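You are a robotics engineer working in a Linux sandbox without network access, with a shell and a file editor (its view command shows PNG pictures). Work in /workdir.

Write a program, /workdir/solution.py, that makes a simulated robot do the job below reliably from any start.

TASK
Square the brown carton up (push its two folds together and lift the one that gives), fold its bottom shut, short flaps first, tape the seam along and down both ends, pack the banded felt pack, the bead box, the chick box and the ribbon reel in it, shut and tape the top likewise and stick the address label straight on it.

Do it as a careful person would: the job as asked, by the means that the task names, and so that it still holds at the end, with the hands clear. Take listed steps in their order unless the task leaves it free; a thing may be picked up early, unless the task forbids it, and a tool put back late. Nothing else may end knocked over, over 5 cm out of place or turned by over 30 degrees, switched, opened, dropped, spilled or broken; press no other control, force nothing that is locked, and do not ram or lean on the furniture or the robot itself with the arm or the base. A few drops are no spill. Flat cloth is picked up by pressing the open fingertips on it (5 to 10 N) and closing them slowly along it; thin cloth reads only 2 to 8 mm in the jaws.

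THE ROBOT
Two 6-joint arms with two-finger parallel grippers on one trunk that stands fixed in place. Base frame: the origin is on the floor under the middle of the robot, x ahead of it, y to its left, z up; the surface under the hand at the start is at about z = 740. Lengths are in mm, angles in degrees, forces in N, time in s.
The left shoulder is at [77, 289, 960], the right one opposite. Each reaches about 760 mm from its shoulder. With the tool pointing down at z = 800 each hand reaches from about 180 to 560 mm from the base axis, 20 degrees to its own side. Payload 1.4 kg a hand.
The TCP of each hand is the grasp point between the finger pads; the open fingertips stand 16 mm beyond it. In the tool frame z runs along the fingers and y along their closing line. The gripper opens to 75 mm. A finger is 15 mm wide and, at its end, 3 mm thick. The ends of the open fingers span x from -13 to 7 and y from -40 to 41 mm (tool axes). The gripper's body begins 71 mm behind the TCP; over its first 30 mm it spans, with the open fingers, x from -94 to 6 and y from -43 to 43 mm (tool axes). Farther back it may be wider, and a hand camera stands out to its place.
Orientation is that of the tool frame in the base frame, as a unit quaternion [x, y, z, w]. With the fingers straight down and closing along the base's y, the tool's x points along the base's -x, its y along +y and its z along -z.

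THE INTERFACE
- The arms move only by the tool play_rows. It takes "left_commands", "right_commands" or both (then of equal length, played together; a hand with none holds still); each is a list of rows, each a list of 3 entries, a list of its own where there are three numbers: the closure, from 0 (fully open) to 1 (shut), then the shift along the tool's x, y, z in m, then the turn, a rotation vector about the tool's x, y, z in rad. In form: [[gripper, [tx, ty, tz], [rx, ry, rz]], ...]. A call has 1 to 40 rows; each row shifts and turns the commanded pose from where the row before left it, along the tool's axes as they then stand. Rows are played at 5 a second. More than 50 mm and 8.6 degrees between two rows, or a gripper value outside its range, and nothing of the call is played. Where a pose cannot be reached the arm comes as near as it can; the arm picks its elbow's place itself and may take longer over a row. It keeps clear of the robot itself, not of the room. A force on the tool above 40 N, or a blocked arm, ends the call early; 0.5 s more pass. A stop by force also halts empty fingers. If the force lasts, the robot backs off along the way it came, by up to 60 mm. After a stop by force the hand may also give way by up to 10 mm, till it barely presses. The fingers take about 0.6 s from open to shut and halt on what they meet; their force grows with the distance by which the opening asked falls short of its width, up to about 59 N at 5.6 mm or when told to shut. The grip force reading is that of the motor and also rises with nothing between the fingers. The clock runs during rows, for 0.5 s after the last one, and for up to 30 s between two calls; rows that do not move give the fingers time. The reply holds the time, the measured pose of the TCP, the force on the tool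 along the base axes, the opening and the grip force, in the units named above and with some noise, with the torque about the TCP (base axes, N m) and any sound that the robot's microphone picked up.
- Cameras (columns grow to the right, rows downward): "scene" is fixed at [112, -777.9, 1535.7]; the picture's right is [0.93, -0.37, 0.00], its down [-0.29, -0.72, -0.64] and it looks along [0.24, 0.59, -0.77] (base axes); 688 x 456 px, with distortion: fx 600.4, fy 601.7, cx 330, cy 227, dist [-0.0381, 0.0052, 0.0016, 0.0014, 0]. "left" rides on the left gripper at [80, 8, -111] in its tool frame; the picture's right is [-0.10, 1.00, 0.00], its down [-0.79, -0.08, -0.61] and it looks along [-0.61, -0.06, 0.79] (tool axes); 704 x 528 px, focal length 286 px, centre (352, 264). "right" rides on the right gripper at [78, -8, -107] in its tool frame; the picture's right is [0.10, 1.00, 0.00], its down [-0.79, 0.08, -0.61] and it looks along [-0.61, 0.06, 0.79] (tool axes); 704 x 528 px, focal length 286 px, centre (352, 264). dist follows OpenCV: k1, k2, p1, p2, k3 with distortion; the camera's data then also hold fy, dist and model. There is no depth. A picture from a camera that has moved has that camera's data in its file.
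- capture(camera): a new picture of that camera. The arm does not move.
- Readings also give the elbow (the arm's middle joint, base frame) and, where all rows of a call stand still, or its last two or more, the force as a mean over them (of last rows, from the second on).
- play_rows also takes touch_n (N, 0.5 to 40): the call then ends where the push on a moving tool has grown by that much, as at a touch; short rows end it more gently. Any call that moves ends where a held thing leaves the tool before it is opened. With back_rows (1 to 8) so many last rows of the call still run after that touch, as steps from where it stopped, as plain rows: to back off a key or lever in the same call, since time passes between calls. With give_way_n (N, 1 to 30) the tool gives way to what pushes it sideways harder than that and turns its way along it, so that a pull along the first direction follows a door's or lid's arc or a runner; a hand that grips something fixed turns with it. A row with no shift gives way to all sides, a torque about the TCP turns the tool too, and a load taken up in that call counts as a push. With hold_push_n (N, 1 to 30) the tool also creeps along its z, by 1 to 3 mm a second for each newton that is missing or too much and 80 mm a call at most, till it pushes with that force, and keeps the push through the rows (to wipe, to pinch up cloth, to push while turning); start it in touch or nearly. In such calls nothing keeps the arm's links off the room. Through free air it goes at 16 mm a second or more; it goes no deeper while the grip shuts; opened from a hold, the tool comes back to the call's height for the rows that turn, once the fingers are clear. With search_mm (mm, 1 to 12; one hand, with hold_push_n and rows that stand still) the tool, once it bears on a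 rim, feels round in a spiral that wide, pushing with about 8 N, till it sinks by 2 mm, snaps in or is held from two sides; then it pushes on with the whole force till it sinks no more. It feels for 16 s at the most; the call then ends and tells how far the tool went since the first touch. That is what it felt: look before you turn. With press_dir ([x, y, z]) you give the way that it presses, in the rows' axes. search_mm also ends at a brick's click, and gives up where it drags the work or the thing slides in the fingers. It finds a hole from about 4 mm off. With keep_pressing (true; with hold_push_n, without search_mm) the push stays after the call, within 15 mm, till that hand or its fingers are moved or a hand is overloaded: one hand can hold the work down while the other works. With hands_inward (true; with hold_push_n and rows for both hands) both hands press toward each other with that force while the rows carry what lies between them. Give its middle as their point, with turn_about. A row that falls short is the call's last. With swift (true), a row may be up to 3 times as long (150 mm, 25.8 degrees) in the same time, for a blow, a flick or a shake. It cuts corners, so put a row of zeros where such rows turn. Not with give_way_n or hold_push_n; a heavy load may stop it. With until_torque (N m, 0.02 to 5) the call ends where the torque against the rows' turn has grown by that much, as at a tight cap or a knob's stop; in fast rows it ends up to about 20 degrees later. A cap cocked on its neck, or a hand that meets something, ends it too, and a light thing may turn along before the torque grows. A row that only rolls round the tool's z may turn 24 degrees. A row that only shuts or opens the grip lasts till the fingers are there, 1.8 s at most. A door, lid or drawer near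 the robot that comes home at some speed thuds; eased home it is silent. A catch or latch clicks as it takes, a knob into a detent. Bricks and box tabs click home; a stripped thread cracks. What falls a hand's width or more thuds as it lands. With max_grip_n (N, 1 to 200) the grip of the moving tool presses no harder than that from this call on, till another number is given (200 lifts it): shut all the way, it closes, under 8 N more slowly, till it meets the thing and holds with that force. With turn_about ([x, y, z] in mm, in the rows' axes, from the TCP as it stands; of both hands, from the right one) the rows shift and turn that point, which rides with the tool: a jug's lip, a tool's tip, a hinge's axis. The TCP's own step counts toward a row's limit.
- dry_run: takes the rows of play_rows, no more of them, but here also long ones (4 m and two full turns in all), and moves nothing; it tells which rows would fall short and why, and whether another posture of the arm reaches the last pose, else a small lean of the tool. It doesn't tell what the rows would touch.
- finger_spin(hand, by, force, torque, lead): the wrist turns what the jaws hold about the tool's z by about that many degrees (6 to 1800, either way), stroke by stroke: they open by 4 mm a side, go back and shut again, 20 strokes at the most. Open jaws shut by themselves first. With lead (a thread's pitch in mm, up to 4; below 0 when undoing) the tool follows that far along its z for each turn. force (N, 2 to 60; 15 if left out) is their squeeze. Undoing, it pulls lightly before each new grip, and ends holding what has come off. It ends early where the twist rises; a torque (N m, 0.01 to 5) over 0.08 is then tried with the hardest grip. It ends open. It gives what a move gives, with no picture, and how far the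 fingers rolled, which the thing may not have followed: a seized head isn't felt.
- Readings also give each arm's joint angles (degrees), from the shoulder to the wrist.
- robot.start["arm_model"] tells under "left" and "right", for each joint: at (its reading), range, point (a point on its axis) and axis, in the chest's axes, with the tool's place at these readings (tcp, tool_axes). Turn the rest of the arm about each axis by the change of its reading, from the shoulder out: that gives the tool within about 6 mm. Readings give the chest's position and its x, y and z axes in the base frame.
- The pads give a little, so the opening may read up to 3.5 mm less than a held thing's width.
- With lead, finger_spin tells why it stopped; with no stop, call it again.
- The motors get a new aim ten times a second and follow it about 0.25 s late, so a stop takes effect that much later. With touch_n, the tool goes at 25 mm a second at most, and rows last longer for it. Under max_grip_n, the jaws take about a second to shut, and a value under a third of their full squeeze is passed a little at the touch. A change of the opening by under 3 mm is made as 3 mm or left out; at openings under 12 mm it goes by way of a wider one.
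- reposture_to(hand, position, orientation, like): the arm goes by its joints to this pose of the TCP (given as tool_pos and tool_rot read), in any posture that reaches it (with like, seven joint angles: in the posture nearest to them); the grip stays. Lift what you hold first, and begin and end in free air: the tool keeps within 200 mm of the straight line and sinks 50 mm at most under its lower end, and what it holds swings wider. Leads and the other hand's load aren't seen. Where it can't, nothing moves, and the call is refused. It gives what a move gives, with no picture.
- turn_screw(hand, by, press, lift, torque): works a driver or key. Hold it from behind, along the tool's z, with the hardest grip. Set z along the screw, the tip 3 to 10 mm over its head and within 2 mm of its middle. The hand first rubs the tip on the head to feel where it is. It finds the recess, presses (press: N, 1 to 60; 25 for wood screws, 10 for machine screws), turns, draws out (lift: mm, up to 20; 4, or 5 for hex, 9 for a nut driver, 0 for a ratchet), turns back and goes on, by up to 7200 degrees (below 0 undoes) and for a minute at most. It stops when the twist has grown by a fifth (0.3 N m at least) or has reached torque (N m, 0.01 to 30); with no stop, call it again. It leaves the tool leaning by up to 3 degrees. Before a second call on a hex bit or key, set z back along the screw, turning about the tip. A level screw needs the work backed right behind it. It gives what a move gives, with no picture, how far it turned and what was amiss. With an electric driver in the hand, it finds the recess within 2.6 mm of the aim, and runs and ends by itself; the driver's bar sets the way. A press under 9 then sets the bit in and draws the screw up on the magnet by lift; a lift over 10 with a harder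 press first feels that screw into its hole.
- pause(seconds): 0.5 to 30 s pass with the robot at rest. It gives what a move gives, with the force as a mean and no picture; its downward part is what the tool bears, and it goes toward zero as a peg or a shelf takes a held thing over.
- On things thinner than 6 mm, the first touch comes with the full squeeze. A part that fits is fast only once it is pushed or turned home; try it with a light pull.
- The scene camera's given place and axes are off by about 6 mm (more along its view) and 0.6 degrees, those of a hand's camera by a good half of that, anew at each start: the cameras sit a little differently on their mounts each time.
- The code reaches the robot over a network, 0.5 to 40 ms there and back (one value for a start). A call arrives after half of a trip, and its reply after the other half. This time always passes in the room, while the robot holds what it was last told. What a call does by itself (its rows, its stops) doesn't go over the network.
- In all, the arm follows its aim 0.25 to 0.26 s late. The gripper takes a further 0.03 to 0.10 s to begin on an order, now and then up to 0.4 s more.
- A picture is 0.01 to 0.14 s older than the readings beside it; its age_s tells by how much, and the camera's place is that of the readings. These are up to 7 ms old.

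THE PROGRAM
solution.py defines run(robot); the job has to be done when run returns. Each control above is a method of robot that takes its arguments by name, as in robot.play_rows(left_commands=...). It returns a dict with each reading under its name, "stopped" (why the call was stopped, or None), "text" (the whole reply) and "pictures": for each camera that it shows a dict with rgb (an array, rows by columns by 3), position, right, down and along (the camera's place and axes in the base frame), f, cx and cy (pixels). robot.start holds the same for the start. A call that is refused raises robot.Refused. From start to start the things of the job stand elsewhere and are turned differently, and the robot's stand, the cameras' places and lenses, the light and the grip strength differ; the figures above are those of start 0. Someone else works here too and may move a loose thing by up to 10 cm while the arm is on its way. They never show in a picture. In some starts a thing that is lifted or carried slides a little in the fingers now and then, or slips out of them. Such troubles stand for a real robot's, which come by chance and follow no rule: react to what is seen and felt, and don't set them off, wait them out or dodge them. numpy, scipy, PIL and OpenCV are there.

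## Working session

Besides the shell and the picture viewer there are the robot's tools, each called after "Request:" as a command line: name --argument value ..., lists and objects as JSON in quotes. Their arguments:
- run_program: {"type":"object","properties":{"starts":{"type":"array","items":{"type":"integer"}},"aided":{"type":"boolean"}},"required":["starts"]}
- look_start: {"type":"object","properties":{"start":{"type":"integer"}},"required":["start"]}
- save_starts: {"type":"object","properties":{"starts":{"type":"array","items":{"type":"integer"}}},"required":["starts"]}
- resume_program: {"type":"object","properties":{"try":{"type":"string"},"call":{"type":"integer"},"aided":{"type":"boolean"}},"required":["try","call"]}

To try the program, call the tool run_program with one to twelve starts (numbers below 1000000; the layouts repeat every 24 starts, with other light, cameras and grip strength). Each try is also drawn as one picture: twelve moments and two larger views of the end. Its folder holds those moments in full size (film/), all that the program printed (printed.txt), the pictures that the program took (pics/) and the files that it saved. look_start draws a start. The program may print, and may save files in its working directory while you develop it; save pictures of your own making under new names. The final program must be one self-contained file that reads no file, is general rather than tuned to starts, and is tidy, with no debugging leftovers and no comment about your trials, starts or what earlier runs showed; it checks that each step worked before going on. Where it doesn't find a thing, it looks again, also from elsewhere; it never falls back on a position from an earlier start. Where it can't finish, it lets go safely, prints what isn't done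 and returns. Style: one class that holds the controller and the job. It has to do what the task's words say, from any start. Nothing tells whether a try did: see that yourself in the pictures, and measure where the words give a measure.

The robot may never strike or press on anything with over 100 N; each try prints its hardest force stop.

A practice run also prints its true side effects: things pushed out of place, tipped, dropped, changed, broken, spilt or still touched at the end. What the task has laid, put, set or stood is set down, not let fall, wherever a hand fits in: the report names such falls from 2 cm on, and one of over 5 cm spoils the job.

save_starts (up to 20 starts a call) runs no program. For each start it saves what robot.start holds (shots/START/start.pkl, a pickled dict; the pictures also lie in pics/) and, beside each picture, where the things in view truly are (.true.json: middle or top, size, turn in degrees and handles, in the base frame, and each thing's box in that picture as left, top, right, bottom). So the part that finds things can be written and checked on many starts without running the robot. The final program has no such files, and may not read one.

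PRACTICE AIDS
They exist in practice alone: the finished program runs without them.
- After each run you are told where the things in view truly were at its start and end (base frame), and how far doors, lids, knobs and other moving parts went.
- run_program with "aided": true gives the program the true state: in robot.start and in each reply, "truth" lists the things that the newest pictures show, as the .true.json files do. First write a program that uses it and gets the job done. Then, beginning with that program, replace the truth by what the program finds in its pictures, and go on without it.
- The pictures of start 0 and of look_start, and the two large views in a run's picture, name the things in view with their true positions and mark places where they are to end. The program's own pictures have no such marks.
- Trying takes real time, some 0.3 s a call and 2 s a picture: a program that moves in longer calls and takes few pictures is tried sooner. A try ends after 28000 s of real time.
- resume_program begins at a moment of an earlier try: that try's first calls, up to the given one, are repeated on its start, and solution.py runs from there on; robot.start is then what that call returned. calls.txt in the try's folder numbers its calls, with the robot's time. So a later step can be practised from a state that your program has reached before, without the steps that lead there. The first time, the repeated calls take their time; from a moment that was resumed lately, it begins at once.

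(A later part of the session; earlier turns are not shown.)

```bash
cd /workdir; cat x3.py; cat dev.py
```

```text
from dev import *
def rep(g,W):
    for h,w in W.items():
        R=g.pose(h,w['q'])[1]; print('  ',h,'cost %.1f'%w['cost'],'margin %.0f'%margin(w['aims']).min(),'z',f2(R[0,:,2]),f2(R[-1,:,2]),'x',f2(R[0,:,0]),f2(R[-1,:,0]),'steps',f0(angle_between(R[1:],R[:-1])))
def errs(g,W,k): return ' '.join(f0(g.pose(h,None,TIP)[0]-g.pose(h,W[h]['q'][k],TIP)[0])+f1(g.push(h,TIP)) for h in W)
def stand(x,y,az,z=864): return A(x,y,z),frame(Z,-heading(az))
def carry(g,start,goal,roll,ends,fine=True):
    t=time.time(); W=g.plan_carry(start,goal,roll,ends); rep(g,W); print('plan %.1f s'%(time.time()-t))
    g.arrive(W,g.surroundings()+[whole_carton(start,ends)]); n=len(W['left']['q'])
    for ks in ([[1,2]]+[[k] for k in range(3,n-2)]+[[n-2,n-1]] if fine else [list(range(1,n))]):
        g.follow(W,ks,mm=10,deg=3.5); c,B=g.true_box(); print(*[f0(B.T@(g.pose(h,None,TIP)[0]-c)) for h in SIDE],errs(g,W,ks[-1]),end=''); g.show()
def why(g,hand,knots,point,opening,beside=None,touching=False,rigid=False):
    "which knots have no pose, and the best margins"
    able=True
    for i,k in enumerate(knots):
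        q=g.solve(hand,k['place'],k['axes'],point).reshape(-1,6); room=np.minimum(margin(q),margin(g.loaded(hand,q,k.get('force',0*Z),point))); room=np.where(np.isfinite(k.get('dislike',0)+room),room,-99)
        ok=room>1.5; gap=np.full(len(q),-99.); ag=gap.copy()
        if ok.any():
            gap[ok]=g.clearance(hand,q[ok],k['blocks'],opening,touching)
            if beside is not None: ag[ok]=g.arms_gap(hand,q[ok],beside['q'][i] if isinstance(beside,dict) else beside,opening)
        fin=(gap>0)&((ag>ARMS_APART) if beside is not None else True); able=able&fin if rigid else fin
        print('   knot',i,'reach',ok.sum(),'free',(gap>0).sum(),'apart',fin.sum(),'rigid',able.sum(),'margin %.0f gap %.0f arms %.0f'%(room.max(),gap.max(),ag[gap>0].max() if (gap>0).any() else -99),f0(q[room.argmax()]))
def explain(g):
    "make plan print why it fails"
    old=g.plan
    def plan(hand,knots,point,opening,beside=None,rigid=False,touching=False):
        w=old(hand,knots,point,opening,beside,rigid,touching)
        if w is None: print(' no way',hand); why(g,hand,knots,point,opening,beside,touching,rigid)
        return w
    g.plan=plan
def fold(g,box,names,steps,others,mock=False,fine=True,watch=30,w=30,along={},back=True):
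    "steps: (deg, r, force, rise)"
    K={h:[hook_knot(box,names[h],d,r,f,g.surroundings()+open_carton(box,others),w,along.get(h,0),up) for d,r,f,up in steps] for h in names}
    t=time.time(); W=g.plan_both('fold',{h:dict(knots=K[h],point=TIP,opening=w,touching=True) for h in SIDE}) if len(names)==2 else {h:g.plan_one(h,'fold',K[h],TIP,w,touching=True) for h in names}
    W={h:W[h] for h in SIDE if h in W}; rep(g,W); print('plan %.1f s'%(time.time()-t))
    g.arrive(W,g.surroundings()+open_carton(box,{**{n:0 for n in FLAPS},**others})); n=len(steps)
    for ks in ([[k] for k in range(1,n)] if fine else [list(range(1,n))]):
        g.follow(W,ks); k=ks[-1]; print(steps[k][0],errs(g,W,k),end=''); c,B=g.show()
        if not mock and (np.linalg.norm(c-box[0])>watch or abs(B[:,0]@box[1][:,1])>.25): return False
    return True
SHORT={'left':'left','right':'right'}; LONG={'left':'far','right':'near'}
def press(g,box,names,steps,others,mock=False,watch=30,w=0):
    "steps: (deg, r, force)"
    K={h:[fold_knot(box,names[h],d,r,f,.25,g.surroundings()+open_carton(box,{**others,**{n:max(d,0) for n in names.values()}})) for d,r,f in steps] for h in names}
    t=time.time(); W=g.plan_both('fold',{h:dict(knots=K[h],point=TIP,opening=w,touching=True) for h in SIDE})
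    W={h:W[h] for h in SIDE if h in W}; rep(g,W); print('plan %.1f s'%(time.time()-t))
    g.arrive(W,g.surroundings()+open_carton(box,{**{n:0 for n in FLAPS},**others})); n=len(steps)
    for k in g.track(W,range(1,n)):
        print(steps[k][0],errs(g,W,k),end=''); c,B=g.show()
        if not mock and (np.linalg.norm(c-box[0])>watch or abs(B[:,0]@box[1][:,1])>.25): return None
    return W
def look(g,hand,target,dist=260,name=None,dirs=None,blocks=None):
    cam=A(80,0,-111); view=apply(ATTITUDES,unit(A(-.12,0,1)))
    w=g.plan_one(hand,'look',[dict(place=target-dist*view,axes=ATTITUDES,blocks=blocks or g.surroundings(),dislike=0 if dirs is None else 30*(1-view@unit(dirs)))],cam,g.opening[hand])
    g.travel({hand:w['q'][0]},blocks=blocks); return g.snap(hand,name)
def cross(b): return upright(b[0],b[1][:,[1,0,2]])
def lie(g,name=None,crosswise=False):
    "truth of a lying carton in lying() axes"
    c,B=g.show(name); z=B[:,2]*np.sign(B[0,2]); y=B[:,0 if crosswise else 1]; y=-y*np.sign(y[2]); return c,np.column_stack([np.cross(y,z),y,z])
def loud(g):
    old=g.arrive
    def arrive(W,*a):
        if all('cost' in w for w in W.values()): rep(g,W)
        old(W,*a)
    g.arrive=arrive
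def inspect(g,name='i'):
    "dev: pictures of both ends and the top of the carton"
    c,B=g.box; x=B[:,0]; I=[]
    for hand,t,d,dist in(('right',c+x*113,-x-.75*Z,210),('left',c-x*113,x-.9*Z,200),('left',c+48*Z,-Z-.1*Y,230)):
        try:
            g.park(OTHER[hand]); I.append(look(g,hand,t,dist,None,d)['rgb'][...,::-1])
        except Trouble as e: print('inspect',e)
    if INRUN and I: cv2.imwrite(name+'.png',np.hstack(I))
def log_roll(g,hook=None):
    old=g.roll
    def roll(lane,along,height,tilt,*a,**k):
        if hook: hook(old,lane,along,height,tilt,a,k)
        m=old(lane,along,height,tilt,*a,**k); c,B=lane['box']; p=g.pose('right',None,g.gun_in_hand[0])[0]
        g.say('%4d %3d %3d'%(along,height,tilt),'at',f1(B.T@(p-c)),'F',f1(lane['force']),'sh',f0(lane['shift']),g.reading['heard']); return m
    g.roll=roll
"dev layer: truth, logging, resume"
import sys,os,glob,pickle,builtins,time,traceback
exec(compile(''.join(open(f).read() for f in sorted(glob.glob('/workdir/src/*.py'))),'/workdir/core.py','exec'))
open('/workdir/core.py','w').write(''.join(open(f).read() for f in sorted(glob.glob('/workdir/src/*.py'))))
A=vec
INRUN='/runs/' in os.getcwd(); _log=open('log.txt','w') if INRUN else sys.stdout
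def print(*a,**k): builtins.print(*a,**k,file=_log,flush=True)
def f0(v): return '['+' '.join('%.0f'%x for x in np.ravel(v))+']'
def f1(v): return '['+' '.join('%.1f'%x for x in np.ravel(v))+']'
def f2(v): return '['+' '.join('%.2f'%x for x in np.ravel(v))+']'
CAL0={'left':(A(-0.52,0.84,-0.10,0.68,0.69,1.11),A(-2.13,-2.05,5.12),A(-0.30,-0.34,6.84,0.12,-0.18,-0.04)),'right':(A(0.65,0.14,0.44,-0.97,2.31,0.85),A(3.71,2.62,-2.31),A(11.12,1.28,-12.51,-0.02,-0.42,-0.07))}
CAL1={'left':(A(-1.39,0.88,0,-1.26,-0.17,-0.90),A(-13.17,-8.39,0.87),A(-3.61,-3.27,-2.15,-0.24,0.17,0.02)),'right':(A(-0.08,-0.75,0.52,-5.53,0.48,0.76),A(-21.67,1.47,-0.17),A(-4.33,0.26,6.04,-0.08,-0.05,0.06))}
def load_state(run,call,start='*'):
    return pickle.load(open(glob.glob('/workdir/runs/%03d_start%s/state/%d.pk'%(run,start,call))[0],'rb'))
class Any:
    def __init__(s,v): s.v=v
    def __repr__(s): return "any"
    __array_ufunc__=None
    __lt__=__gt__=__le__=__ge__=lambda a,b:True
    __sub__=__add__=lambda a,b:a
class Mock:
    "kinematic stand-in for the robot"
    class Refused(Exception): pass
    def __init__(s,start): s.start=start; s.r=dict(start); s.P=None
    def play_rows(s,**kw):
        r={k:v for k,v in s.r.items() if 'reach' not in k}; r['stopped']=None; r['heard']=None
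        for h in SIDE:
            for i,(g,t,w) in enumerate(kw.get(h+'_commands',[])):
                assert np.linalg.norm(t)<=.05 and np.linalg.norm(w)<=.1501,(t,w)
                p,R=s.P[h]; p=p+R@A(*t)*1000; R=R@Rotation.from_rotvec(w).as_matrix(); q=inverse(h,p,R)
                if (q<LOWEST-A(0,0,17,0,0,0)).any() or (q>HIGHEST).any(): r[h+' hand out of reach']=(i,f0(p),f0(q)); break
                s.P[h]=(p,R); r[h+'_joint angles']=list(np.insert(q,2,0)); r[h+'_grip_width']=75*(1-g); r[h+'_tool_pos']=p; r[h+'_tool_rot']=Rotation.from_matrix(R).as_quat()
        r['t']+=.5+.2*max(len(kw.get(h+'_commands',[])) for h in SIDE); s.r=r; return r
    def pause(s,seconds): return s.r
    def reposture_to(s,hand,position,orientation,like):
        s.P[hand]=(A(*position),Rotation.from_quat(orientation).as_matrix()); return s.play_rows(**{hand+'_commands':[[1-s.r[hand+'_grip_width']/75,[0,0,0],[0,0,0]]]})
    def capture(s,camera): return dict(s.r,pictures={camera:pickle.load(open('/workdir/shots/1/start.pkl','rb'))['pictures'][camera]})
class Dev(Packer):
    def __init__(s,robot,cal=None,at=None):
        "at=(run,call): resume"
        if robot is None:
            if isinstance(at,tuple): st=load_state(*at); robot=Mock(st['reading'])
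            else:
                import json; r=pickle.load(open('/workdir/shots/%d/start.pkl'%(at if at is not None else 1),'rb')); r['truth']=[t for j in glob.glob('/workdir/shots/%d/pics/*.true.json'%(at if at is not None else 1)) for t in json.load(open(j))['things']]; robot=Mock(r)
        super().__init__(robot); s.T={}; s.calls=0; s.mem={}; s.verbose=True
        if isinstance(at,tuple):
            try: s.__dict__.update(load_state(*at))
            except IndexError:
                print('no state'); s.calls=at[1]
                for h in SIDE: s.opening[h]=s.reading[h+'_grip_width']
            s.reading=robot.start
            if s.gun_home is None and 'gun' in s.places: s.gun_home=s.places['gun']
            if s.__dict__.get('inland') is not None: s.corner=table_corner(s.inland>0)
            if 'holding' in s.__dict__: s.last_seen=s.box,s.bends; del s.holding
        for h,c in (cal or {}).items(): s.error[h]=s.calibration[h]=np.concatenate(c) if len(c)==3 else c
        if isinstance(robot,Mock): robot.P={h:forward(h,s.aim[h])[:2] for h in SIDE}
        s.heed(); s.dirty=False
    def heed(s):
        t=s.reading.get('truth') or []; s.T.update({x['name']:x for x in t}); s.fresh={x['name'] for x in t}
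    def save(s):
        if INRUN and s.dirty:
            os.makedirs('state',exist_ok=True); d={k:v for k,v in s.__dict__.items() if k not in('robot','verbose','watch') and not callable(v)}; d['reading']={k:v for k,v in s.reading.items() if k!='pictures'}
            if 'after' in d: d['aim']={**d['aim'],**d.pop('after')}
            pickle.dump(d,open('state/%d.pk'%s.calls,'wb')); s.dirty=False
    def call(s,name,**kw):
        r=super().call(name,**kw); s.calls+=1; s.heed(); s.dirty=True
        extra={k:v for k,v in r.items() if not k.startswith(('left_','right_','chest','left joints','right joints','stopped')) and k not in('t','stops so far','taken','text','truth','pictures','arm_model') and v}
        if extra.get('heard')=='rip': extra.pop('heard')
        if r.get('stopped') or extra: print('  !!',s.calls,(r.get('stopped') or '')[:200],extra)
        if name!='play_rows': s.save()
        return r
    def play(s,*a,**k):
        ok=super().play(*a,**k); s.save(); return ok
    def jaws(s,*a,**k):
        w=super().jaws(*a,**k); s.save(); return Any(w) if isinstance(s.robot,Mock) else w
    watch=False
    def follow(s,W,knots,*a,**k):
        knots=list(knots)
        for ks in([[n] for n in knots] if s.watch==2 else [knots]):
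            super().follow(W,ks,*a,**k)
            if s.watch: print('k%d'%ks[-1],*[f0(s.pose(h,None,TIP)[0]-s.pose(h,W[h]['q'][ks[-1]],TIP)[0])+f0(s.push(h,TIP)) for h in SIDE if h in W],end=' '); s.show()
    def say(s,*a): print('%3d %5.1f'%(s.calls,s.reading['t']),*a)
    def snap(s,cam,name=None):
        pic=s.call('capture',camera=cam)['pictures'][cam]; s.save()
        if name and INRUN: cv2.imwrite(name+'.png',pic['rgb'][...,::-1]); pickle.dump(dict(pic=pic,q={h:s.angles(h) for h in SIDE},truth=s.reading.get('truth')),open(name+'.pkl','wb'))
        return pic
    def flaps(s):
        return ' '.join('%s:%.0f'%(''.join(w[0] for w in n.split()[2:]),t['now']) for n,t in sorted(s.T.items()) if n in s.fresh and 'now' in t and abs(t['now'])>0.6 and 'back wall' not in n and 'left wall' not in n)
    def true_box(s):
        T=s.T; th=[T[k]['now'] for k in('brown carton left wall','brown carton right wall') if k in s.fresh]; th=th[0] if th else 90
        ct,st=cos(th),sin(th); M=[];W=[]
        wall={'front':A(-75*ct,75*st+1.75,0),'back':A(75*ct,-75*st-1.75,0),'left':A(-110-1.75*st,-1.75*ct,0),'right':A(110+1.75*st,1.75*ct,0)}
        for k,p in wall.items():
            nm='brown carton' if k=='front' else 'brown carton %s wall'%k
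            if nm in s.fresh: M.append(p); W.append(T[nm]['centre'])
            for end,sg in(('top',1),('bottom',-1)):
                nm='brown carton %s %s flap'%(k,end)
                if nm in s.fresh: M.append(p+Z*sg*(48 if k in('front','back') else 44.9)); W.append(T[nm]['pivot'])
        if len(M)<3: return np.zeros(3),np.eye(3)
        M,W=np.array(M),np.array(W,float); R=Rotation.align_vectors(W-W.mean(0),M-M.mean(0))[0].as_matrix()
        return W.mean(0)-R@M.mean(0),R
    def true_skew(s):
        c,B=s.true_box(); U=upright(c,B)[1]; th=[s.T[k]['now'] for k in('brown carton left wall','brown carton right wall') if k in s.fresh]; th=th[0] if th else 90
        d=U.T@B@A(-cos(th),sin(th),0); return arctan(d[0]*np.sign(d[1]),abs(d[1]))
    def show(s,name=None,cam='scene'):
        if name is not None: s.snap(cam,name)
        c,B=s.true_box(); s.say('BOX',f0(c),'az%.0f'%(arctan(B[1,0],B[0,0])%180),'' if abs(B[2,2])>.9995 else 'x'+f2(B[:,0])+'z'+f2(B[:,2]),s.flaps()); return c,B
    def true_flat(s):
        t=s.T['brown carton']; return A(*t['centre'][:2],740),turn(Z,t['yaw'])
    def true_gun(s):
        t=s.T['red tape gun']; G=turn(Z,t['yaw']); return A(*t['centre'])+G@A(141.5,-49.5,0),G
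    def roll(s,lane,along,height,tilt,*a,**k):
        if isinstance(s.robot,Mock): lane['force']=0*Z; lane['shift']=0*Z
        miss=0*Z
        try: miss=super().roll(lane,along,height,tilt,*a,**k)
        except Trouble as e:
            if not(isinstance(s.robot,Mock) and 'ran off' in str(e)): raise
        if s.watch:
            c,B=upright(*s.true_box()); B=B*A(-1,-1,1); p,R=s.pose('right',None,s.gun_in_hand[0]); G=R@s.gun_in_hand[1]; Gb=B.T@G
            slip=f0(G.T@(A(*s.T['red tape gun']['centre'])-p)-A(-141.5,49.5,0)) if 'red tape gun' in s.fresh else '?'
            s.say('%4d %3d %3d'%(along,height,tilt),'at',f0(B.T@(p-c)),'tau%.0f'%arctan(Gb[0,0],-Gb[2,0]),'F',f1(lane['force']),'sh',f0(lane['shift']),'slip',slip,'box',f0(B.T@(c-lane['box'][0])),'%.0f'%(arctan(B[1,0],B[0,0])),s.flaps(),'gap%.0f'%s.arms_gap('left',s.angles('left'),s.angles('right')))
        if isinstance(s.robot,Mock): lane['heard'].append('snap' if along>120 and tilt>-41 else 'rip'); miss=0*Z
        return miss
    def view(s,hand):
        v=super().view(hand); s.save()
        if INRUN: pickle.dump(dict(pic=s.reading['pictures'][hand],hand=hand,q=s.angles(hand),truth=s.reading.get('truth')),open('v%03d.pkl'%s.calls,'wb')) if s.keep else 0
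        return v
    keep=True
    def survey(s,V):
        s.verbose=False; r=super().survey(V); s.verbose=True
        s.say('survey',' '.join('%s %.2f %s;'%(n.split()[0],r[n],f0(p)) for n,p in s.places.items()))
        k=int(os.getcwd().split('start')[1])%24
        if min(r.values())>.5 and not truth_places(k): pickle.dump((s.calibration,dict(s.places),s.inland),open('/workdir/st/lay%d.pk'%k,'wb'))
        return r
    def shows_inside(s,name,view):
        if isinstance(s.robot,Mock): return True
        r=super().shows_inside(name,view); s.say('inside',name,r); s.goods(); return r
    def on_top(s,views):
        if isinstance(s.robot,Mock): m=np.full((2,105,75),.38); m[:,:,26:49]=.6; m[:,24:80,5:43]=.05; return m
        return super().on_top(views)
    def see_label(s):
        r=super().see_label(); s.say('label seen',r if r is None else f1(r)); t=s.T.get('address label')
        if t and not isinstance(s.robot,Mock): c,B=upright(*s.true_box()); s.say('label true',f0(B.T@(A(*t['centre'])-c)),'yaw %.0f'%(t['yaw']-arctan(B[1,0],B[0,0])),t['foot_top_z'],'address label' in s.fresh)
        return r
    def best_fit(s,views,model,shifts,*a):
        r=super().best_fit(views,model,shifts,*a)
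        if s.verbose: s.say('   fit',model['colour'],len(views),'x%d'%len(shifts),'%.2f'%r[0],f0(r[1]),'d',f0((r[1]-model['guess'])[:3]))
        return r
    def check_gun(s):
        if isinstance(s.robot,Mock): return
        try: super().check_gun()
        finally:
            p=s.reading['pictures']['right']; m=View('right',s.angles('right'),p,s.white['right']).mask('gun'); r=s.gun_sight
            P,R=s.pose('right',None,s.gun_in_hand[0]); G=R@s.gun_in_hand[1]; t=s.T['red tape gun']
            s.say('gun iou %.3f area %d %d shift'%((m&r).sum()/(m|r).sum(),r.sum(),m.sum()),f1(np.argwhere(m).mean(0)-np.argwhere(r).mean(0)) if m.any() else '', 'true',f0(G.T@(A(*t['centre'])-P)-A(-141.5,49.5,0)))
    def stays(s,name,hand,q):
        if isinstance(s.robot,Mock): return True
        r=super().stays(name,hand,q); s.say('stays',name,r,f1(s.pose(hand,q)[1].T@(s.pose(hand)[0]-s.pose(hand,q)[0]))); return r
    def squaring(s,*a):
        W=super().squaring(*a)
        return {h:{**w,'aims':w['q']} for h,w in W.items()} if isinstance(s.robot,Mock) and len(a[1])>10 else W
    def glance(s,name,hands): return True if isinstance(s.robot,Mock) else super().glance(name,hands)
    def locate(s,name):
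        if isinstance(s.robot,Mock): s.overview(s.corners(name).mean(0)); return
        try: return super().locate(name)
        finally:
            if name=='carton' and s.T: s.show(); print('          skew %.0f'%s.true_skew()) if abs(s.true_skew())>3 else 0
    def goods(s):
        c,B=upright(*s.true_box())
        s.say(*['%s %s %.0f%s;'%(n.split()[-2],f0(B.T@(A(*t['centre'])-c)+Z*(c[2]-740)),t['yaw']-arctan(B[1,0],B[0,0]),'' if n in s.fresh else '(old)') for n,t in s.T.items() if n.replace('banded ','') in GOODS])
    def true_things(s):
        for n,t in s.T.items():
            if 'size' in t and 'centre' in t and 'carton' not in n and 'label' not in n and 'gun' not in n: s.blocks[n.replace('banded ','')]=(A(*t['centre']),turn(Z,t['yaw']),A(*t['size'])/2)
        if 'address label' in s.T:
            t=s.T['address label']; R=turn(Z,t['yaw']); s.blocks['feeder']=(A(*t['centre'][:2],778)+R@A(0,15,0),R,A(60,72,40))
def guarded(f):
    def run(robot):
        try: f(robot)
        except Exception as e: print('FAIL',repr(e),[(f.name,f.lineno) for f in traceback.extract_tb(e.__traceback__)][3:])
    return run

def truth_places(k):
    "places of a layout from the survey fits or the true files"
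    import json
    f=glob.glob('/workdir/st/lay%d.pk'%k)
    if f: return pickle.load(open(f[0],'rb'))
    f=glob.glob('/workdir/runs/08[34]_start%d/fit.pk'%k)
    if f: E,R,_,inl=pickle.load(open(f[0],'rb')); return E,R,inl
class Blind(Dev):
    "mock with known places"
    def __init__(s,k): super().__init__(None,None,at=k%24); s.k=k; s.verbose=False
    def survey(s,V):
        E,R,inl=truth_places(s.k); s.corner=table_corner(inl>0); s.calibration=dict(E); s.error=dict(E)
        for n,p in R.items(): s.note(n,p)
        return {}
def go(g,first=0,last=99):
    for i,f in list(enumerate(g.steps()))[first:last]:
        t=time.process_time(); g.achieve(*f); g.dirty=True; g.save(); g.say('== step',i,f[0],'cpu %.0f'%(time.process_time()-t))
```

```bash
cd /workdir; export OMP_NUM_THREADS=1; (python3 /tmp/m1.py 4 8 > /tmp/m1.out 2>&1 &) ; cat src/10_geometry.py src/20_carton.py src/25_gun.py src/27_goods.py
```

```text
"""Square up a flat carton, tape its bottom, pack it, tape its top and label it.

Lengths are in mm, angles in degrees and forces in N, all in the base frame.
"""
import re
from contextlib import suppress
from itertools import chain

import cv2
import numpy as np
from scipy.spatial.transform import Rotation

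X, Y, Z = np.eye(3)
TABLE = 740.0
SIDE = {"left": 1, "right": -1}
OTHER = {"left": "right", "right": "left"}

# The arms: link lengths, joint ranges and joint stiffness (N m per rad).
UPPER_ARM, FOREARM, ELBOW_BEND, WRIST = 264.0, 252.2, 13.76, 73.9
WRIST_TO_TCP = np.array([44.0, 0.0, 166.4])
LOWEST = np.array([-148.0, -88.0, 31.0, -88.0, 2.0, -118.0])
HIGHEST = np.array([173.0, 118.0, 175.0, 88.0, 178.0, 118.0])
STIFFNESS = np.array([80.0, 80.0, 80.0, 10.0, 10.0, 10.0])
FLEX = np.array([(0, 0.75, 0, 0, 0, 0), (0, 0.45, 0.95, 0, 0, 0), (0, 0.14, 0.3, 0.5, 0, 0), (0, 0, 0, 0, -0.45, 0),
                 (0, -0.7, -0.1, 0, 0, 0)])
PARKED = np.array([-20.0, -10.0, 100.0, 60.0, 90.0, 0.0])
BEAM = np.array([50.0, 0.0, 820.0]), np.eye(3), np.array([115.0, 495.0, 55.0])
STROKE = 75.0
ARMS_APART = 30.0
NO_LOAD = np.zeros((0, 4))
ATTEMPTS = 6

# The hand as balls: a finger in rows of (z, x from, x to, radius), the rest as (x, y, z, radius).
FINGER_ROWS = ((14, -6, 5, 2), (4, -17, 3, 3.5), (-8, -27, 2, 5), (-22, -38, 0, 7), (-37, -56, -3, 10),
               (-56, -81, -6, 13.5))
HAND_BALLS = ([(x, y, -90, 22) for x in (-74, -44, -14) for y in (-25, 25)]
              + [(-44, 0, z, 33) for z in (-120, -145, -166)]
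              + [(x, 0, -119, 10) for x in (5, 25, 45, 62)] + [(88, 0, -119, 24)])

# The carton: half the distances between its creases, its card and its flaps.
HALF_LENGTH, HALF_WIDTH, HALF_HEIGHT, SHORT_CREASE = 110.0, 75.0, 48.0, 44.9
CARD, FLAP, FLAP_TORQUE = 3.5, 76.0, 380.0


class Trouble(Exception):
    """A step of the job can't be done."""


class NoWay(Trouble):
    """The arms can't get at something."""


class Stuck(Exception):
    """A step has failed again and again."""


def vec(*values):
    return np.array(values, float)


def unit(v):
    v = np.asarray(v, float)
    return v / np.linalg.norm(v, axis=-1, keepdims=True)


def sin(deg):
    return np.sin(np.radians(deg))


def cos(deg):
    return np.cos(np.radians(deg))


def arctan(y, x):
    return np.degrees(np.arctan2(y, x))


def times(amount, direction):
    """Amounts of any shape, each along a direction."""
    return np.asarray(amount, float)[..., None] * direction


def apply(matrix, v):
    return (matrix @ np.asarray(v, float)[..., None])[..., 0]


def turn(axis, deg):
    """Rotation matrices about an axis; both arguments broadcast."""
    cross = np.cross(np.eye(3), unit(axis)[..., None, :])
    deg = np.asarray(deg, float)[..., None, None]
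    return np.eye(3) + sin(deg) * cross + (1 - cos(deg)) * (cross @ cross)


def frame(z, x):
    """Axes, as columns, with the given z and an x as near as may be to the given one."""
    z, x = np.broadcast_arrays(unit(z), np.asarray(x, float))
    x = unit(x - z * (x * z).sum(-1, keepdims=True))
    return np.stack([x, np.cross(z, x), z], -1)


def heading(deg):
    return times(cos(deg), X) + times(sin(deg), Y)


def angle_between(a, b):
    return np.degrees(np.arccos(np.clip(((a * b).sum((-1, -2)) - 1) / 2, -1, 1)))


def combinations(*choices):
    """Every combination of the choices."""
    return [a.ravel() for a in np.meshgrid(*[np.asarray(c, float) for c in choices], indexing="ij")]


def first_way(planner, options):
    """What a planner gives for the first option for which it finds a way."""
    for option in options[:-1]:
        with suppress(NoWay):
            return planner(option)
    return planner(options[-1])


def blend(knots, at):
    """Rows on the polygon through the knots, at fractional knot numbers."""
    knots = np.asarray(knots, float)
    low = np.clip(np.floor(at).astype(int), 0, max(len(knots) - 2, 0))
    share = (at - low).reshape(-1, *[1] * (knots.ndim - 1))
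    return knots[low] * (1 - share) + knots[np.minimum(low + 1, len(knots) - 1)] * share


def forward(hand, q):
    """The TCP, the tool's axes, the arm's joints and the wrist link's axes, as the motors reckon them."""
    side = SIDE[hand]
    q = np.moveaxis(np.asarray(q, float), -1, 0)
    swing = turn(Z, -side * q[0])
    points = [vec(60, 300 * side, 960) + 20 * swing[..., 0]]
    for length, lean in ((UPPER_ARM, q[1]), (FOREARM, q[1] + q[2] - ELBOW_BEND), (WRIST, q[1] + q[2] + q[3])):
        points.append(points[-1] + length * (times(sin(lean), swing[..., 0]) + times(cos(lean), Z)))
    link = swing @ turn(Y, q[1] + q[2] + q[3])
    axes = link @ turn(X, side * (90 - q[4])) @ turn(Z, -side * q[5])
    return points[-1] + axes @ WRIST_TO_TCP, axes, points, link


def inverse(hand, position, axes):
    """The joint angles for a pose of the TCP; out of reach, the elbow is straight."""
    side = SIDE[hand]
    wrist = position - axes @ WRIST_TO_TCP - vec(60, 300 * side, 960)
    swing = arctan(wrist[..., 1], wrist[..., 0])
    local = turn(Z, -swing) @ axes
    pitch = (arctan(local[..., 0, 2], local[..., 2, 2]) + 60) % 360 - 60
    yaw = np.degrees(np.arcsin(np.clip(-local[..., 1, 2], -1, 1)))
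    rest = turn(X, -yaw) @ turn(Y, -pitch) @ local
    out = np.hypot(wrist[..., 0], wrist[..., 1]) - 20 - WRIST * sin(pitch)
    up = wrist[..., 2] - WRIST * cos(pitch)
    span = np.hypot(out, up)
    bend = np.degrees(np.arccos(np.clip((span ** 2 - UPPER_ARM ** 2 - FOREARM ** 2) / (2 * UPPER_ARM * FOREARM), -1, 1)))
    lean = arctan(out, up) - arctan(FOREARM * sin(bend), UPPER_ARM + FOREARM * cos(bend))
    q = [-side * swing, lean, bend + ELBOW_BEND, pitch - lean - bend - ELBOW_BEND, 90 - side * yaw,
         -side * arctan(rest[..., 1, 0], rest[..., 0, 0])]
    return np.stack(q, -1)


def offsets(q, error):
    """By how much the links stand off the readings of their joints, through an arm's errors and its weight."""
    q = np.asarray(q, float)
    leans = np.cumsum(q[..., 1:4], -1) - ELBOW_BEND * Y
    return error[:6] + np.concatenate([sin(leans), cos(leans[..., 2:]) * cos(q[..., 4:5]), np.ones_like(q[..., :1])], -1) @ FLEX


def margin(q):
    """How far the joints are from the ends of their ranges."""
    return np.minimum(q - LOWEST, HIGHEST - q).min(-1)


def within_ranges(q):
    return np.clip(q, LOWEST + 0.3, HIGHEST - 0.3)


def attitudes(step=13, most=105):
    """Tool axes spread evenly over all that point down or lean by up to the given angle."""
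    ways = [times(sin(tilt), heading(np.linspace(0, 360, 1 + int(360 * sin(tilt) / step), endpoint=False))) - cos(tilt) * Z
            for tilt in np.arange(0, most, step)]
    upright = frame(np.vstack(ways), vec(0.01, 0.003, 1))
    return (upright[:, None] @ turn(Z, np.arange(0, 360, 15))).reshape(-1, 3, 3)


def hand_balls(opening):
    """Balls (x, y, z, radius) that fill the hand, in tool axes."""
    fingers = [(x, side * (opening / 2 + r), z, r) for z, first, last, r in FINGER_ROWS for side in (1, -1)
               for x in np.linspace(first, last, 2 + int((last - first) / (1.5 * r + 9)))]
    return np.array(fingers + HAND_BALLS, float)


def block_gaps(centres, blocks):
    """The distance of each point from the nearest block; a block is (centre, axes, half size)."""
    middle, axes, half = (np.array(part, np.float32) for part in zip(*blocks))
    columns = axes.transpose(1, 2, 0).reshape(3, -1)
    local = centres.astype(np.float32) @ columns - np.einsum("mi,mij->jm", middle, axes).ravel()
    beyond = np.abs(local).reshape(*local.shape[:-1], 3, len(half)) - half.T
    outside = np.sqrt((np.maximum(beyond, 0) ** 2).sum(-2))
    return (outside + np.minimum(beyond.max(-2), 0)).min(-1)


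def ball_gaps(balls, others):
    """The least distance between two sets of balls, each (centres, radii)."""
    (a, radii), (b, other_radii) = balls, others
    squares = (a * a).sum(-1)[..., :, None] + (b * b).sum(-1)[..., None, :] - 2 * a @ np.swapaxes(b, -1, -2)
    return (np.sqrt(np.maximum(squares, 0)) - radii[:, None] - other_radii).min((-1, -2))



TIP = vec(-0.5, 0, 16)
ATTITUDES = attitudes()
OUTSIDE = vec(HALF_LENGTH + CARD, HALF_WIDTH + CARD, HALF_HEIGHT)
GAUGE_LEAN = 24.0
GAUGE = {hand: fold / sin(GAUGE_LEAN) - 6 for hand, fold in (("left", 4.0), ("right", 9.2))}
GAUGE_TIP = {hand: vec(-3, -SIDE[hand] * (GAUGE[hand] / 2 + 3), 16) for hand in SIDE}
CROSSWISE = OUTSIDE[[1, 0, 2]]
OPEN, SHUT = (0, 0, 0, 0), (90, 90, 90, 90)

# Where the arms work best: on the flat carton, on its bottom, on its top, and as they pack it.
FLAT_PLACE, SLIDE = vec(400, -130, -90), 65.0
WORK, TOP_WORK, WORK_AZIMUTH, PACKING = vec(425, -100), vec(445, -100), 141.0, vec(410, -265, 170)
LAG = vec(11, -9)  # by so much a carton that hangs from its flap trails the hand
TOP_ARMS = [vec(x, y, 0) for x, y in ((90, 22), (90, -22))]
DRAG_ARMS = [vec(x, y, 0) for x, y in ((160, 0), (155, 95), (155, -95), (85, 100), (85, -100))]
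FLAPS = {"right": (0, 1), "left": (0, -1), "far": (1, 1), "near": (1, -1)}


def upright(centre, axes):
    """The pose of a standing carton, with z up and x along its seam to the right."""
    return centre, frame(Z, axes[:, 0] * np.sign(axes[:, 0] @ (X - Y)))


def crosswise(box):
    """The same pose, with x across the seam."""
    return box[0], box[1] @ turn(Z, -90)


def crease(box, name):
    """The middle of an upper flap's crease, the way out of its wall and its half length."""
    (centre, axes), (axis, sign) = box, FLAPS[name]
    out = sign * axes[:, axis]
    return (centre + out * (OUTSIDE[axis] - CARD / 2) + Z * (SHORT_CREASE, HALF_HEIGHT)[axis], out,
            (HALF_WIDTH, HALF_LENGTH)[axis])


def on_flap(box, name, deg, radius, along=0.0, off=CARD / 2):
    """A point on the outside of an upper flap that is folded in by an angle, and the flap's normal."""
    middle, out, _ = crease(box, name)
    normal = cos(deg) * out + sin(deg) * Z
    return middle + radius * (cos(deg) * Z - sin(deg) * out) + off * normal + along * np.cross(Z, out), normal


def open_carton(box, folds):
    """Blocks for the walls of a standing carton and for those upper flaps whose angles are given."""
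    blocks = []
    for name in FLAPS:
        middle, out, half = crease(box, name)
        blocks.append((vec(*middle[:2], (middle[2] + TABLE) / 2), frame(Z, out), vec(CARD / 2, half, (middle[2] - TABLE) / 2)))
        if name in folds:
            point, normal = on_flap(box, name, folds[name], FLAP / 2, off=0)
            blocks.append((point, frame(unit(point - middle), normal), vec(CARD / 2, half, FLAP / 2)))
    return blocks


def whole_carton(box, ends, size=OUTSIDE):
    """One block round a carton whose flaps stand out by so much at its two ends."""
    (centre, axes), (below, above) = box, ends
    return centre + axes[:, 2] * (above - below) / 2, axes, size + Z * (above + below) / 2


def tube(box, hinge, ends, size):
    """Blocks for a carton whose flaps stand out at its ends, without the flap at the hinge."""
    (centre, axes), out = box, -(HALF_HEIGHT + FLAP / 2) * Z
    flaps = [(out + side * (size[0] - CARD / 2) * X, vec(CARD / 2, size[1], FLAP / 2)) for side in (1, -1)]
    flaps += [(out - hinge[1] * Y, vec(size[0], CARD / 2, FLAP / 2))]
    return [(centre + axes @ middle, axes, half) for middle, half in flaps] + [whole_carton(box, (0, ends[1]), size)]


def lowest_point(block):
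    return block[0][2] - np.abs(block[1][2]) @ block[2]


def press_knot(point, normal, force, blocks, axes=ATTITUDES):
    """A knot at which the shut fingertips push on a face; they hold best with their ends or narrow sides."""
    local = apply(np.swapaxes(axes, -1, -2), normal)
    dislike = (1 + local[..., 2]) / 2 + 4 * np.maximum(np.abs(local[..., 1]) - 0.3, 0)
    return dict(place=point + times(np.abs(local) @ vec(7.5, 3, 0), normal), axes=axes, force=-force * normal,
                blocks=blocks, dislike=np.where(local[..., 2] > 0.15, np.inf, dislike))


def hook_knot(box, name, deg, radius, force, blocks, opening, along=0.0, rise=0.0):
    """A knot at which the jaws straddle a flap's edge and the outer finger's pad pushes the flap."""
    point, normal = on_flap(box, name, deg, radius, along)
    out = crease(box, name)[1]
    tilt, lean, swivel, side = combinations(range(-40, 51, 8), range(-60, 61, 10), (-20, -10, 0, 10, 20), (1, -1))
    across = np.cross(Z, out)
    fingers = times(cos(lean), -times(cos(tilt), Z) - times(sin(tilt), out)) + times(sin(lean), across)
    axes = frame(fingers, times(side, across)) @ turn(Z, swivel)
    inward = axes[:, :, 1] * -np.sign(axes[:, :, 1] @ out)[:, None]
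    local = apply(np.swapaxes(axes, 1, 2), normal)
    place = point + rise * Z + inward * opening / 2 + times(7.5 * np.abs(local[:, 0]), normal)
    slant = tilt + max(deg, 0)
    dislike = (swivel / 20) ** 2 + (lean / 60) ** 2 + (np.maximum(slant - 100, 0) / 25) ** 2
    return dict(place=place, axes=axes, force=-force * normal, blocks=blocks,
                dislike=np.where((slant >= 0) & (slant < 145), dislike, np.inf))


def fold_knot(box, name, deg, radius, force, rub, blocks):
    """A knot at which the shut fingertips push a flap from above, and by a share of that toward its crease."""
    axes = ATTITUDES[ATTITUDES[:, 2, 2] < -cos(55)]
    knot = press_knot(*on_flap(box, name, deg, radius), force, blocks, axes)
    inward = sin(deg) * crease(box, name)[1] - cos(deg) * Z
    return {**knot, "force": knot["force"] + rub * force * cos(deg) * inward, "dislike": 5 * (1 + axes[:, 2, 2])}


def pinch_knot(box, name, inward, depth, force, blocks):
    """A knot at which the jaws straddle an end wall and its folded flap, off the middle, where the hand has room."""
    middle, out, _ = crease(box, name)
    tilts = (0,) if depth >= 0 else (-16, -8, 0, 8, 16)
    tilt, lean, side, along = combinations(tilts, (-16, -8, 0, 8, 16), (1, -1), (5, 15, 25, 35))
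    across = times(side, np.cross(Z, out))
    fingers = times(sin(lean), across) + times(sin(tilt), out) - times(cos(lean) * cos(tilt), Z)
    return dict(place=middle - inward * out - depth * Z + times(along, across), force=-force * Z, blocks=blocks,
                axes=frame(fingers, across), dislike=(np.abs(lean) + np.abs(tilt)) / 20)


def standing(place, azimuth, height):
    """The pose of a carton that stands with its z down and its x to the right at this azimuth."""
    along = -heading(azimuth)
    return vec(*place, TABLE + height), np.column_stack([along, np.cross(-Z, along), -Z])


def lying(place, azimuth, size=OUTSIDE):
    """The pose of a carton on its side, with its z away from the robot."""
    along = -heading(azimuth)
    return vec(*place, TABLE + size[1]), np.column_stack([along, -Z, np.cross(Z, along)])


# The tape gun, in axes that start at its roller: x to its nose, y to the side of its roll, z up as it lies.
ROLLER, GUN_HEIGHT, GUN_WEIGHT = 12.0, 29.0, 3.3
ON_WALL, ON_TOP = OUTSIDE[0] + ROLLER, HALF_HEIGHT + CARD / 2 + ROLLER
ROLL, GUN_MASS, GUN_GIVE = vec(-102, 58, 0), vec(-120, 60, -10), vec(1.1, 0, 0.3)
GUN_BALLS = np.array([(0, 0, z, ROLLER) for z in (-14, 0, 14)]
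                     + [(ROLL[0] + 39 * cos(a), ROLL[1] + 39 * sin(a), z, 14) for a in range(0, 360, 30) for z in (-12, 12)]
                     + [(x, 32, 0, 16) for x in (-175, -210, -245, -280)]
                     + [(x, y, -26, 3) for x, y in ((-25, 0), (-55, 3), (-90, 5), (-125, 12), (-160, 15), (-25, 25), (-160, 70))])
TAPING_GRIP = vec(-178, 32, -7), frame(vec(sin(15), 0, -cos(15)), X)


def gun_blocks(gun):
    origin, axes = gun
    return {**{f"gun roll {number}": block for number, block in enumerate(disc(origin + axes @ ROLL, 53, GUN_HEIGHT))},
            "gun nose": (origin + axes @ vec(-72, 22, 0), axes, vec(86, 36, GUN_HEIGHT)),
            "gun handle": (origin + axes @ vec(-228, 32, 0), axes, vec(68, 10, 16))}


def lying_gun(place):
    return vec(*place[:2], TABLE + GUN_HEIGHT), turn(Z, place[2])


def rolling(tilt):
    """The axes of the gun as it rolls along x; at no tilt its nose points down."""
    nose, side = vec(sin(tilt), 0, -cos(tilt)), vec(-cos(tilt), 0, -sin(tilt))
    return np.column_stack([nose, side, np.cross(nose, side)])


def hold_knot(box, height, force, blocks):
    """A knot at which the open fingertips press both long flaps down."""
    centre, axes = box
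    tilt, side, swivel = combinations(range(-50, 51, 10), (1, -1), (-20, 0, 20))
    tool = turn(Z, swivel) @ frame(times(sin(tilt), axes[:, 0]) - times(cos(tilt), Z), times(side, axes[:, 0]))
    return dict(place=centre + times(HALF_HEIGHT + CARD / 2 + height + 7.5 * np.abs(tool[:, 2, 0]), Z), axes=tool,
                force=-force * Z, blocks=blocks, dislike=(tilt / 40) ** 2 + (swivel / 20) ** 2)


# The goods: half their sizes, and for each its side of the carton, how far out it lies and what it lies on.
GOODS = {"felt pack": vec(55.5, 26.5, 13), "bead box": vec(35, 22.5, 14), "chick box": vec(42.5, 20, 17.5),
         "ribbon reel": vec(27, 27, 12)}
STOWAGE = {"felt pack": (1, 31, None), "bead box": (1, 35, "felt pack"), "chick box": (-1, 37, None),
           "ribbon reel": (-1, 33, "chick box")}
FLOOR, MOST_LEAN, STORE = 7.0, 52, vec(370, 130)
DOWN = frame(-Z, X)


def filled(half):
    """Balls (x, y, z, radius) that fill a flat block."""
    reach = half[:2] - half[2]
    x, y = combinations(np.linspace(-reach[0], reach[0], 4), (-reach[1], reach[1]))
    return np.column_stack([x, y, 0 * x, 0 * x + half[2]])


def spins(half):
    """The turns after which a thing lies as before."""
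    return np.arange(0, 360, 15 if half[0] == half[1] else 180)


# The label: how far the fingertips reach on to it, how much its free part droops, and its place on the carton.
PINCH, DROOP, LABEL_SPOT = 14.0, 13.0, vec(0, -28, HALF_HEIGHT + CARD / 2)
LABEL_BALLS = np.array([(x, y, z, 22) for x in (-25, 25) for y, z in ((0, 40), (-12, 95), (12, 95))], float)


def label_knot(label, grips, pitch, place, blocks):
    """A knot at which the fingertips hold the label by its faces, at a place in its level axes; the jaws slope down."""
    centre, axes = label
    return dict(place=centre + apply(axes, place), axes=axes @ turn(X, -pitch) @ grips, blocks=blocks)
```

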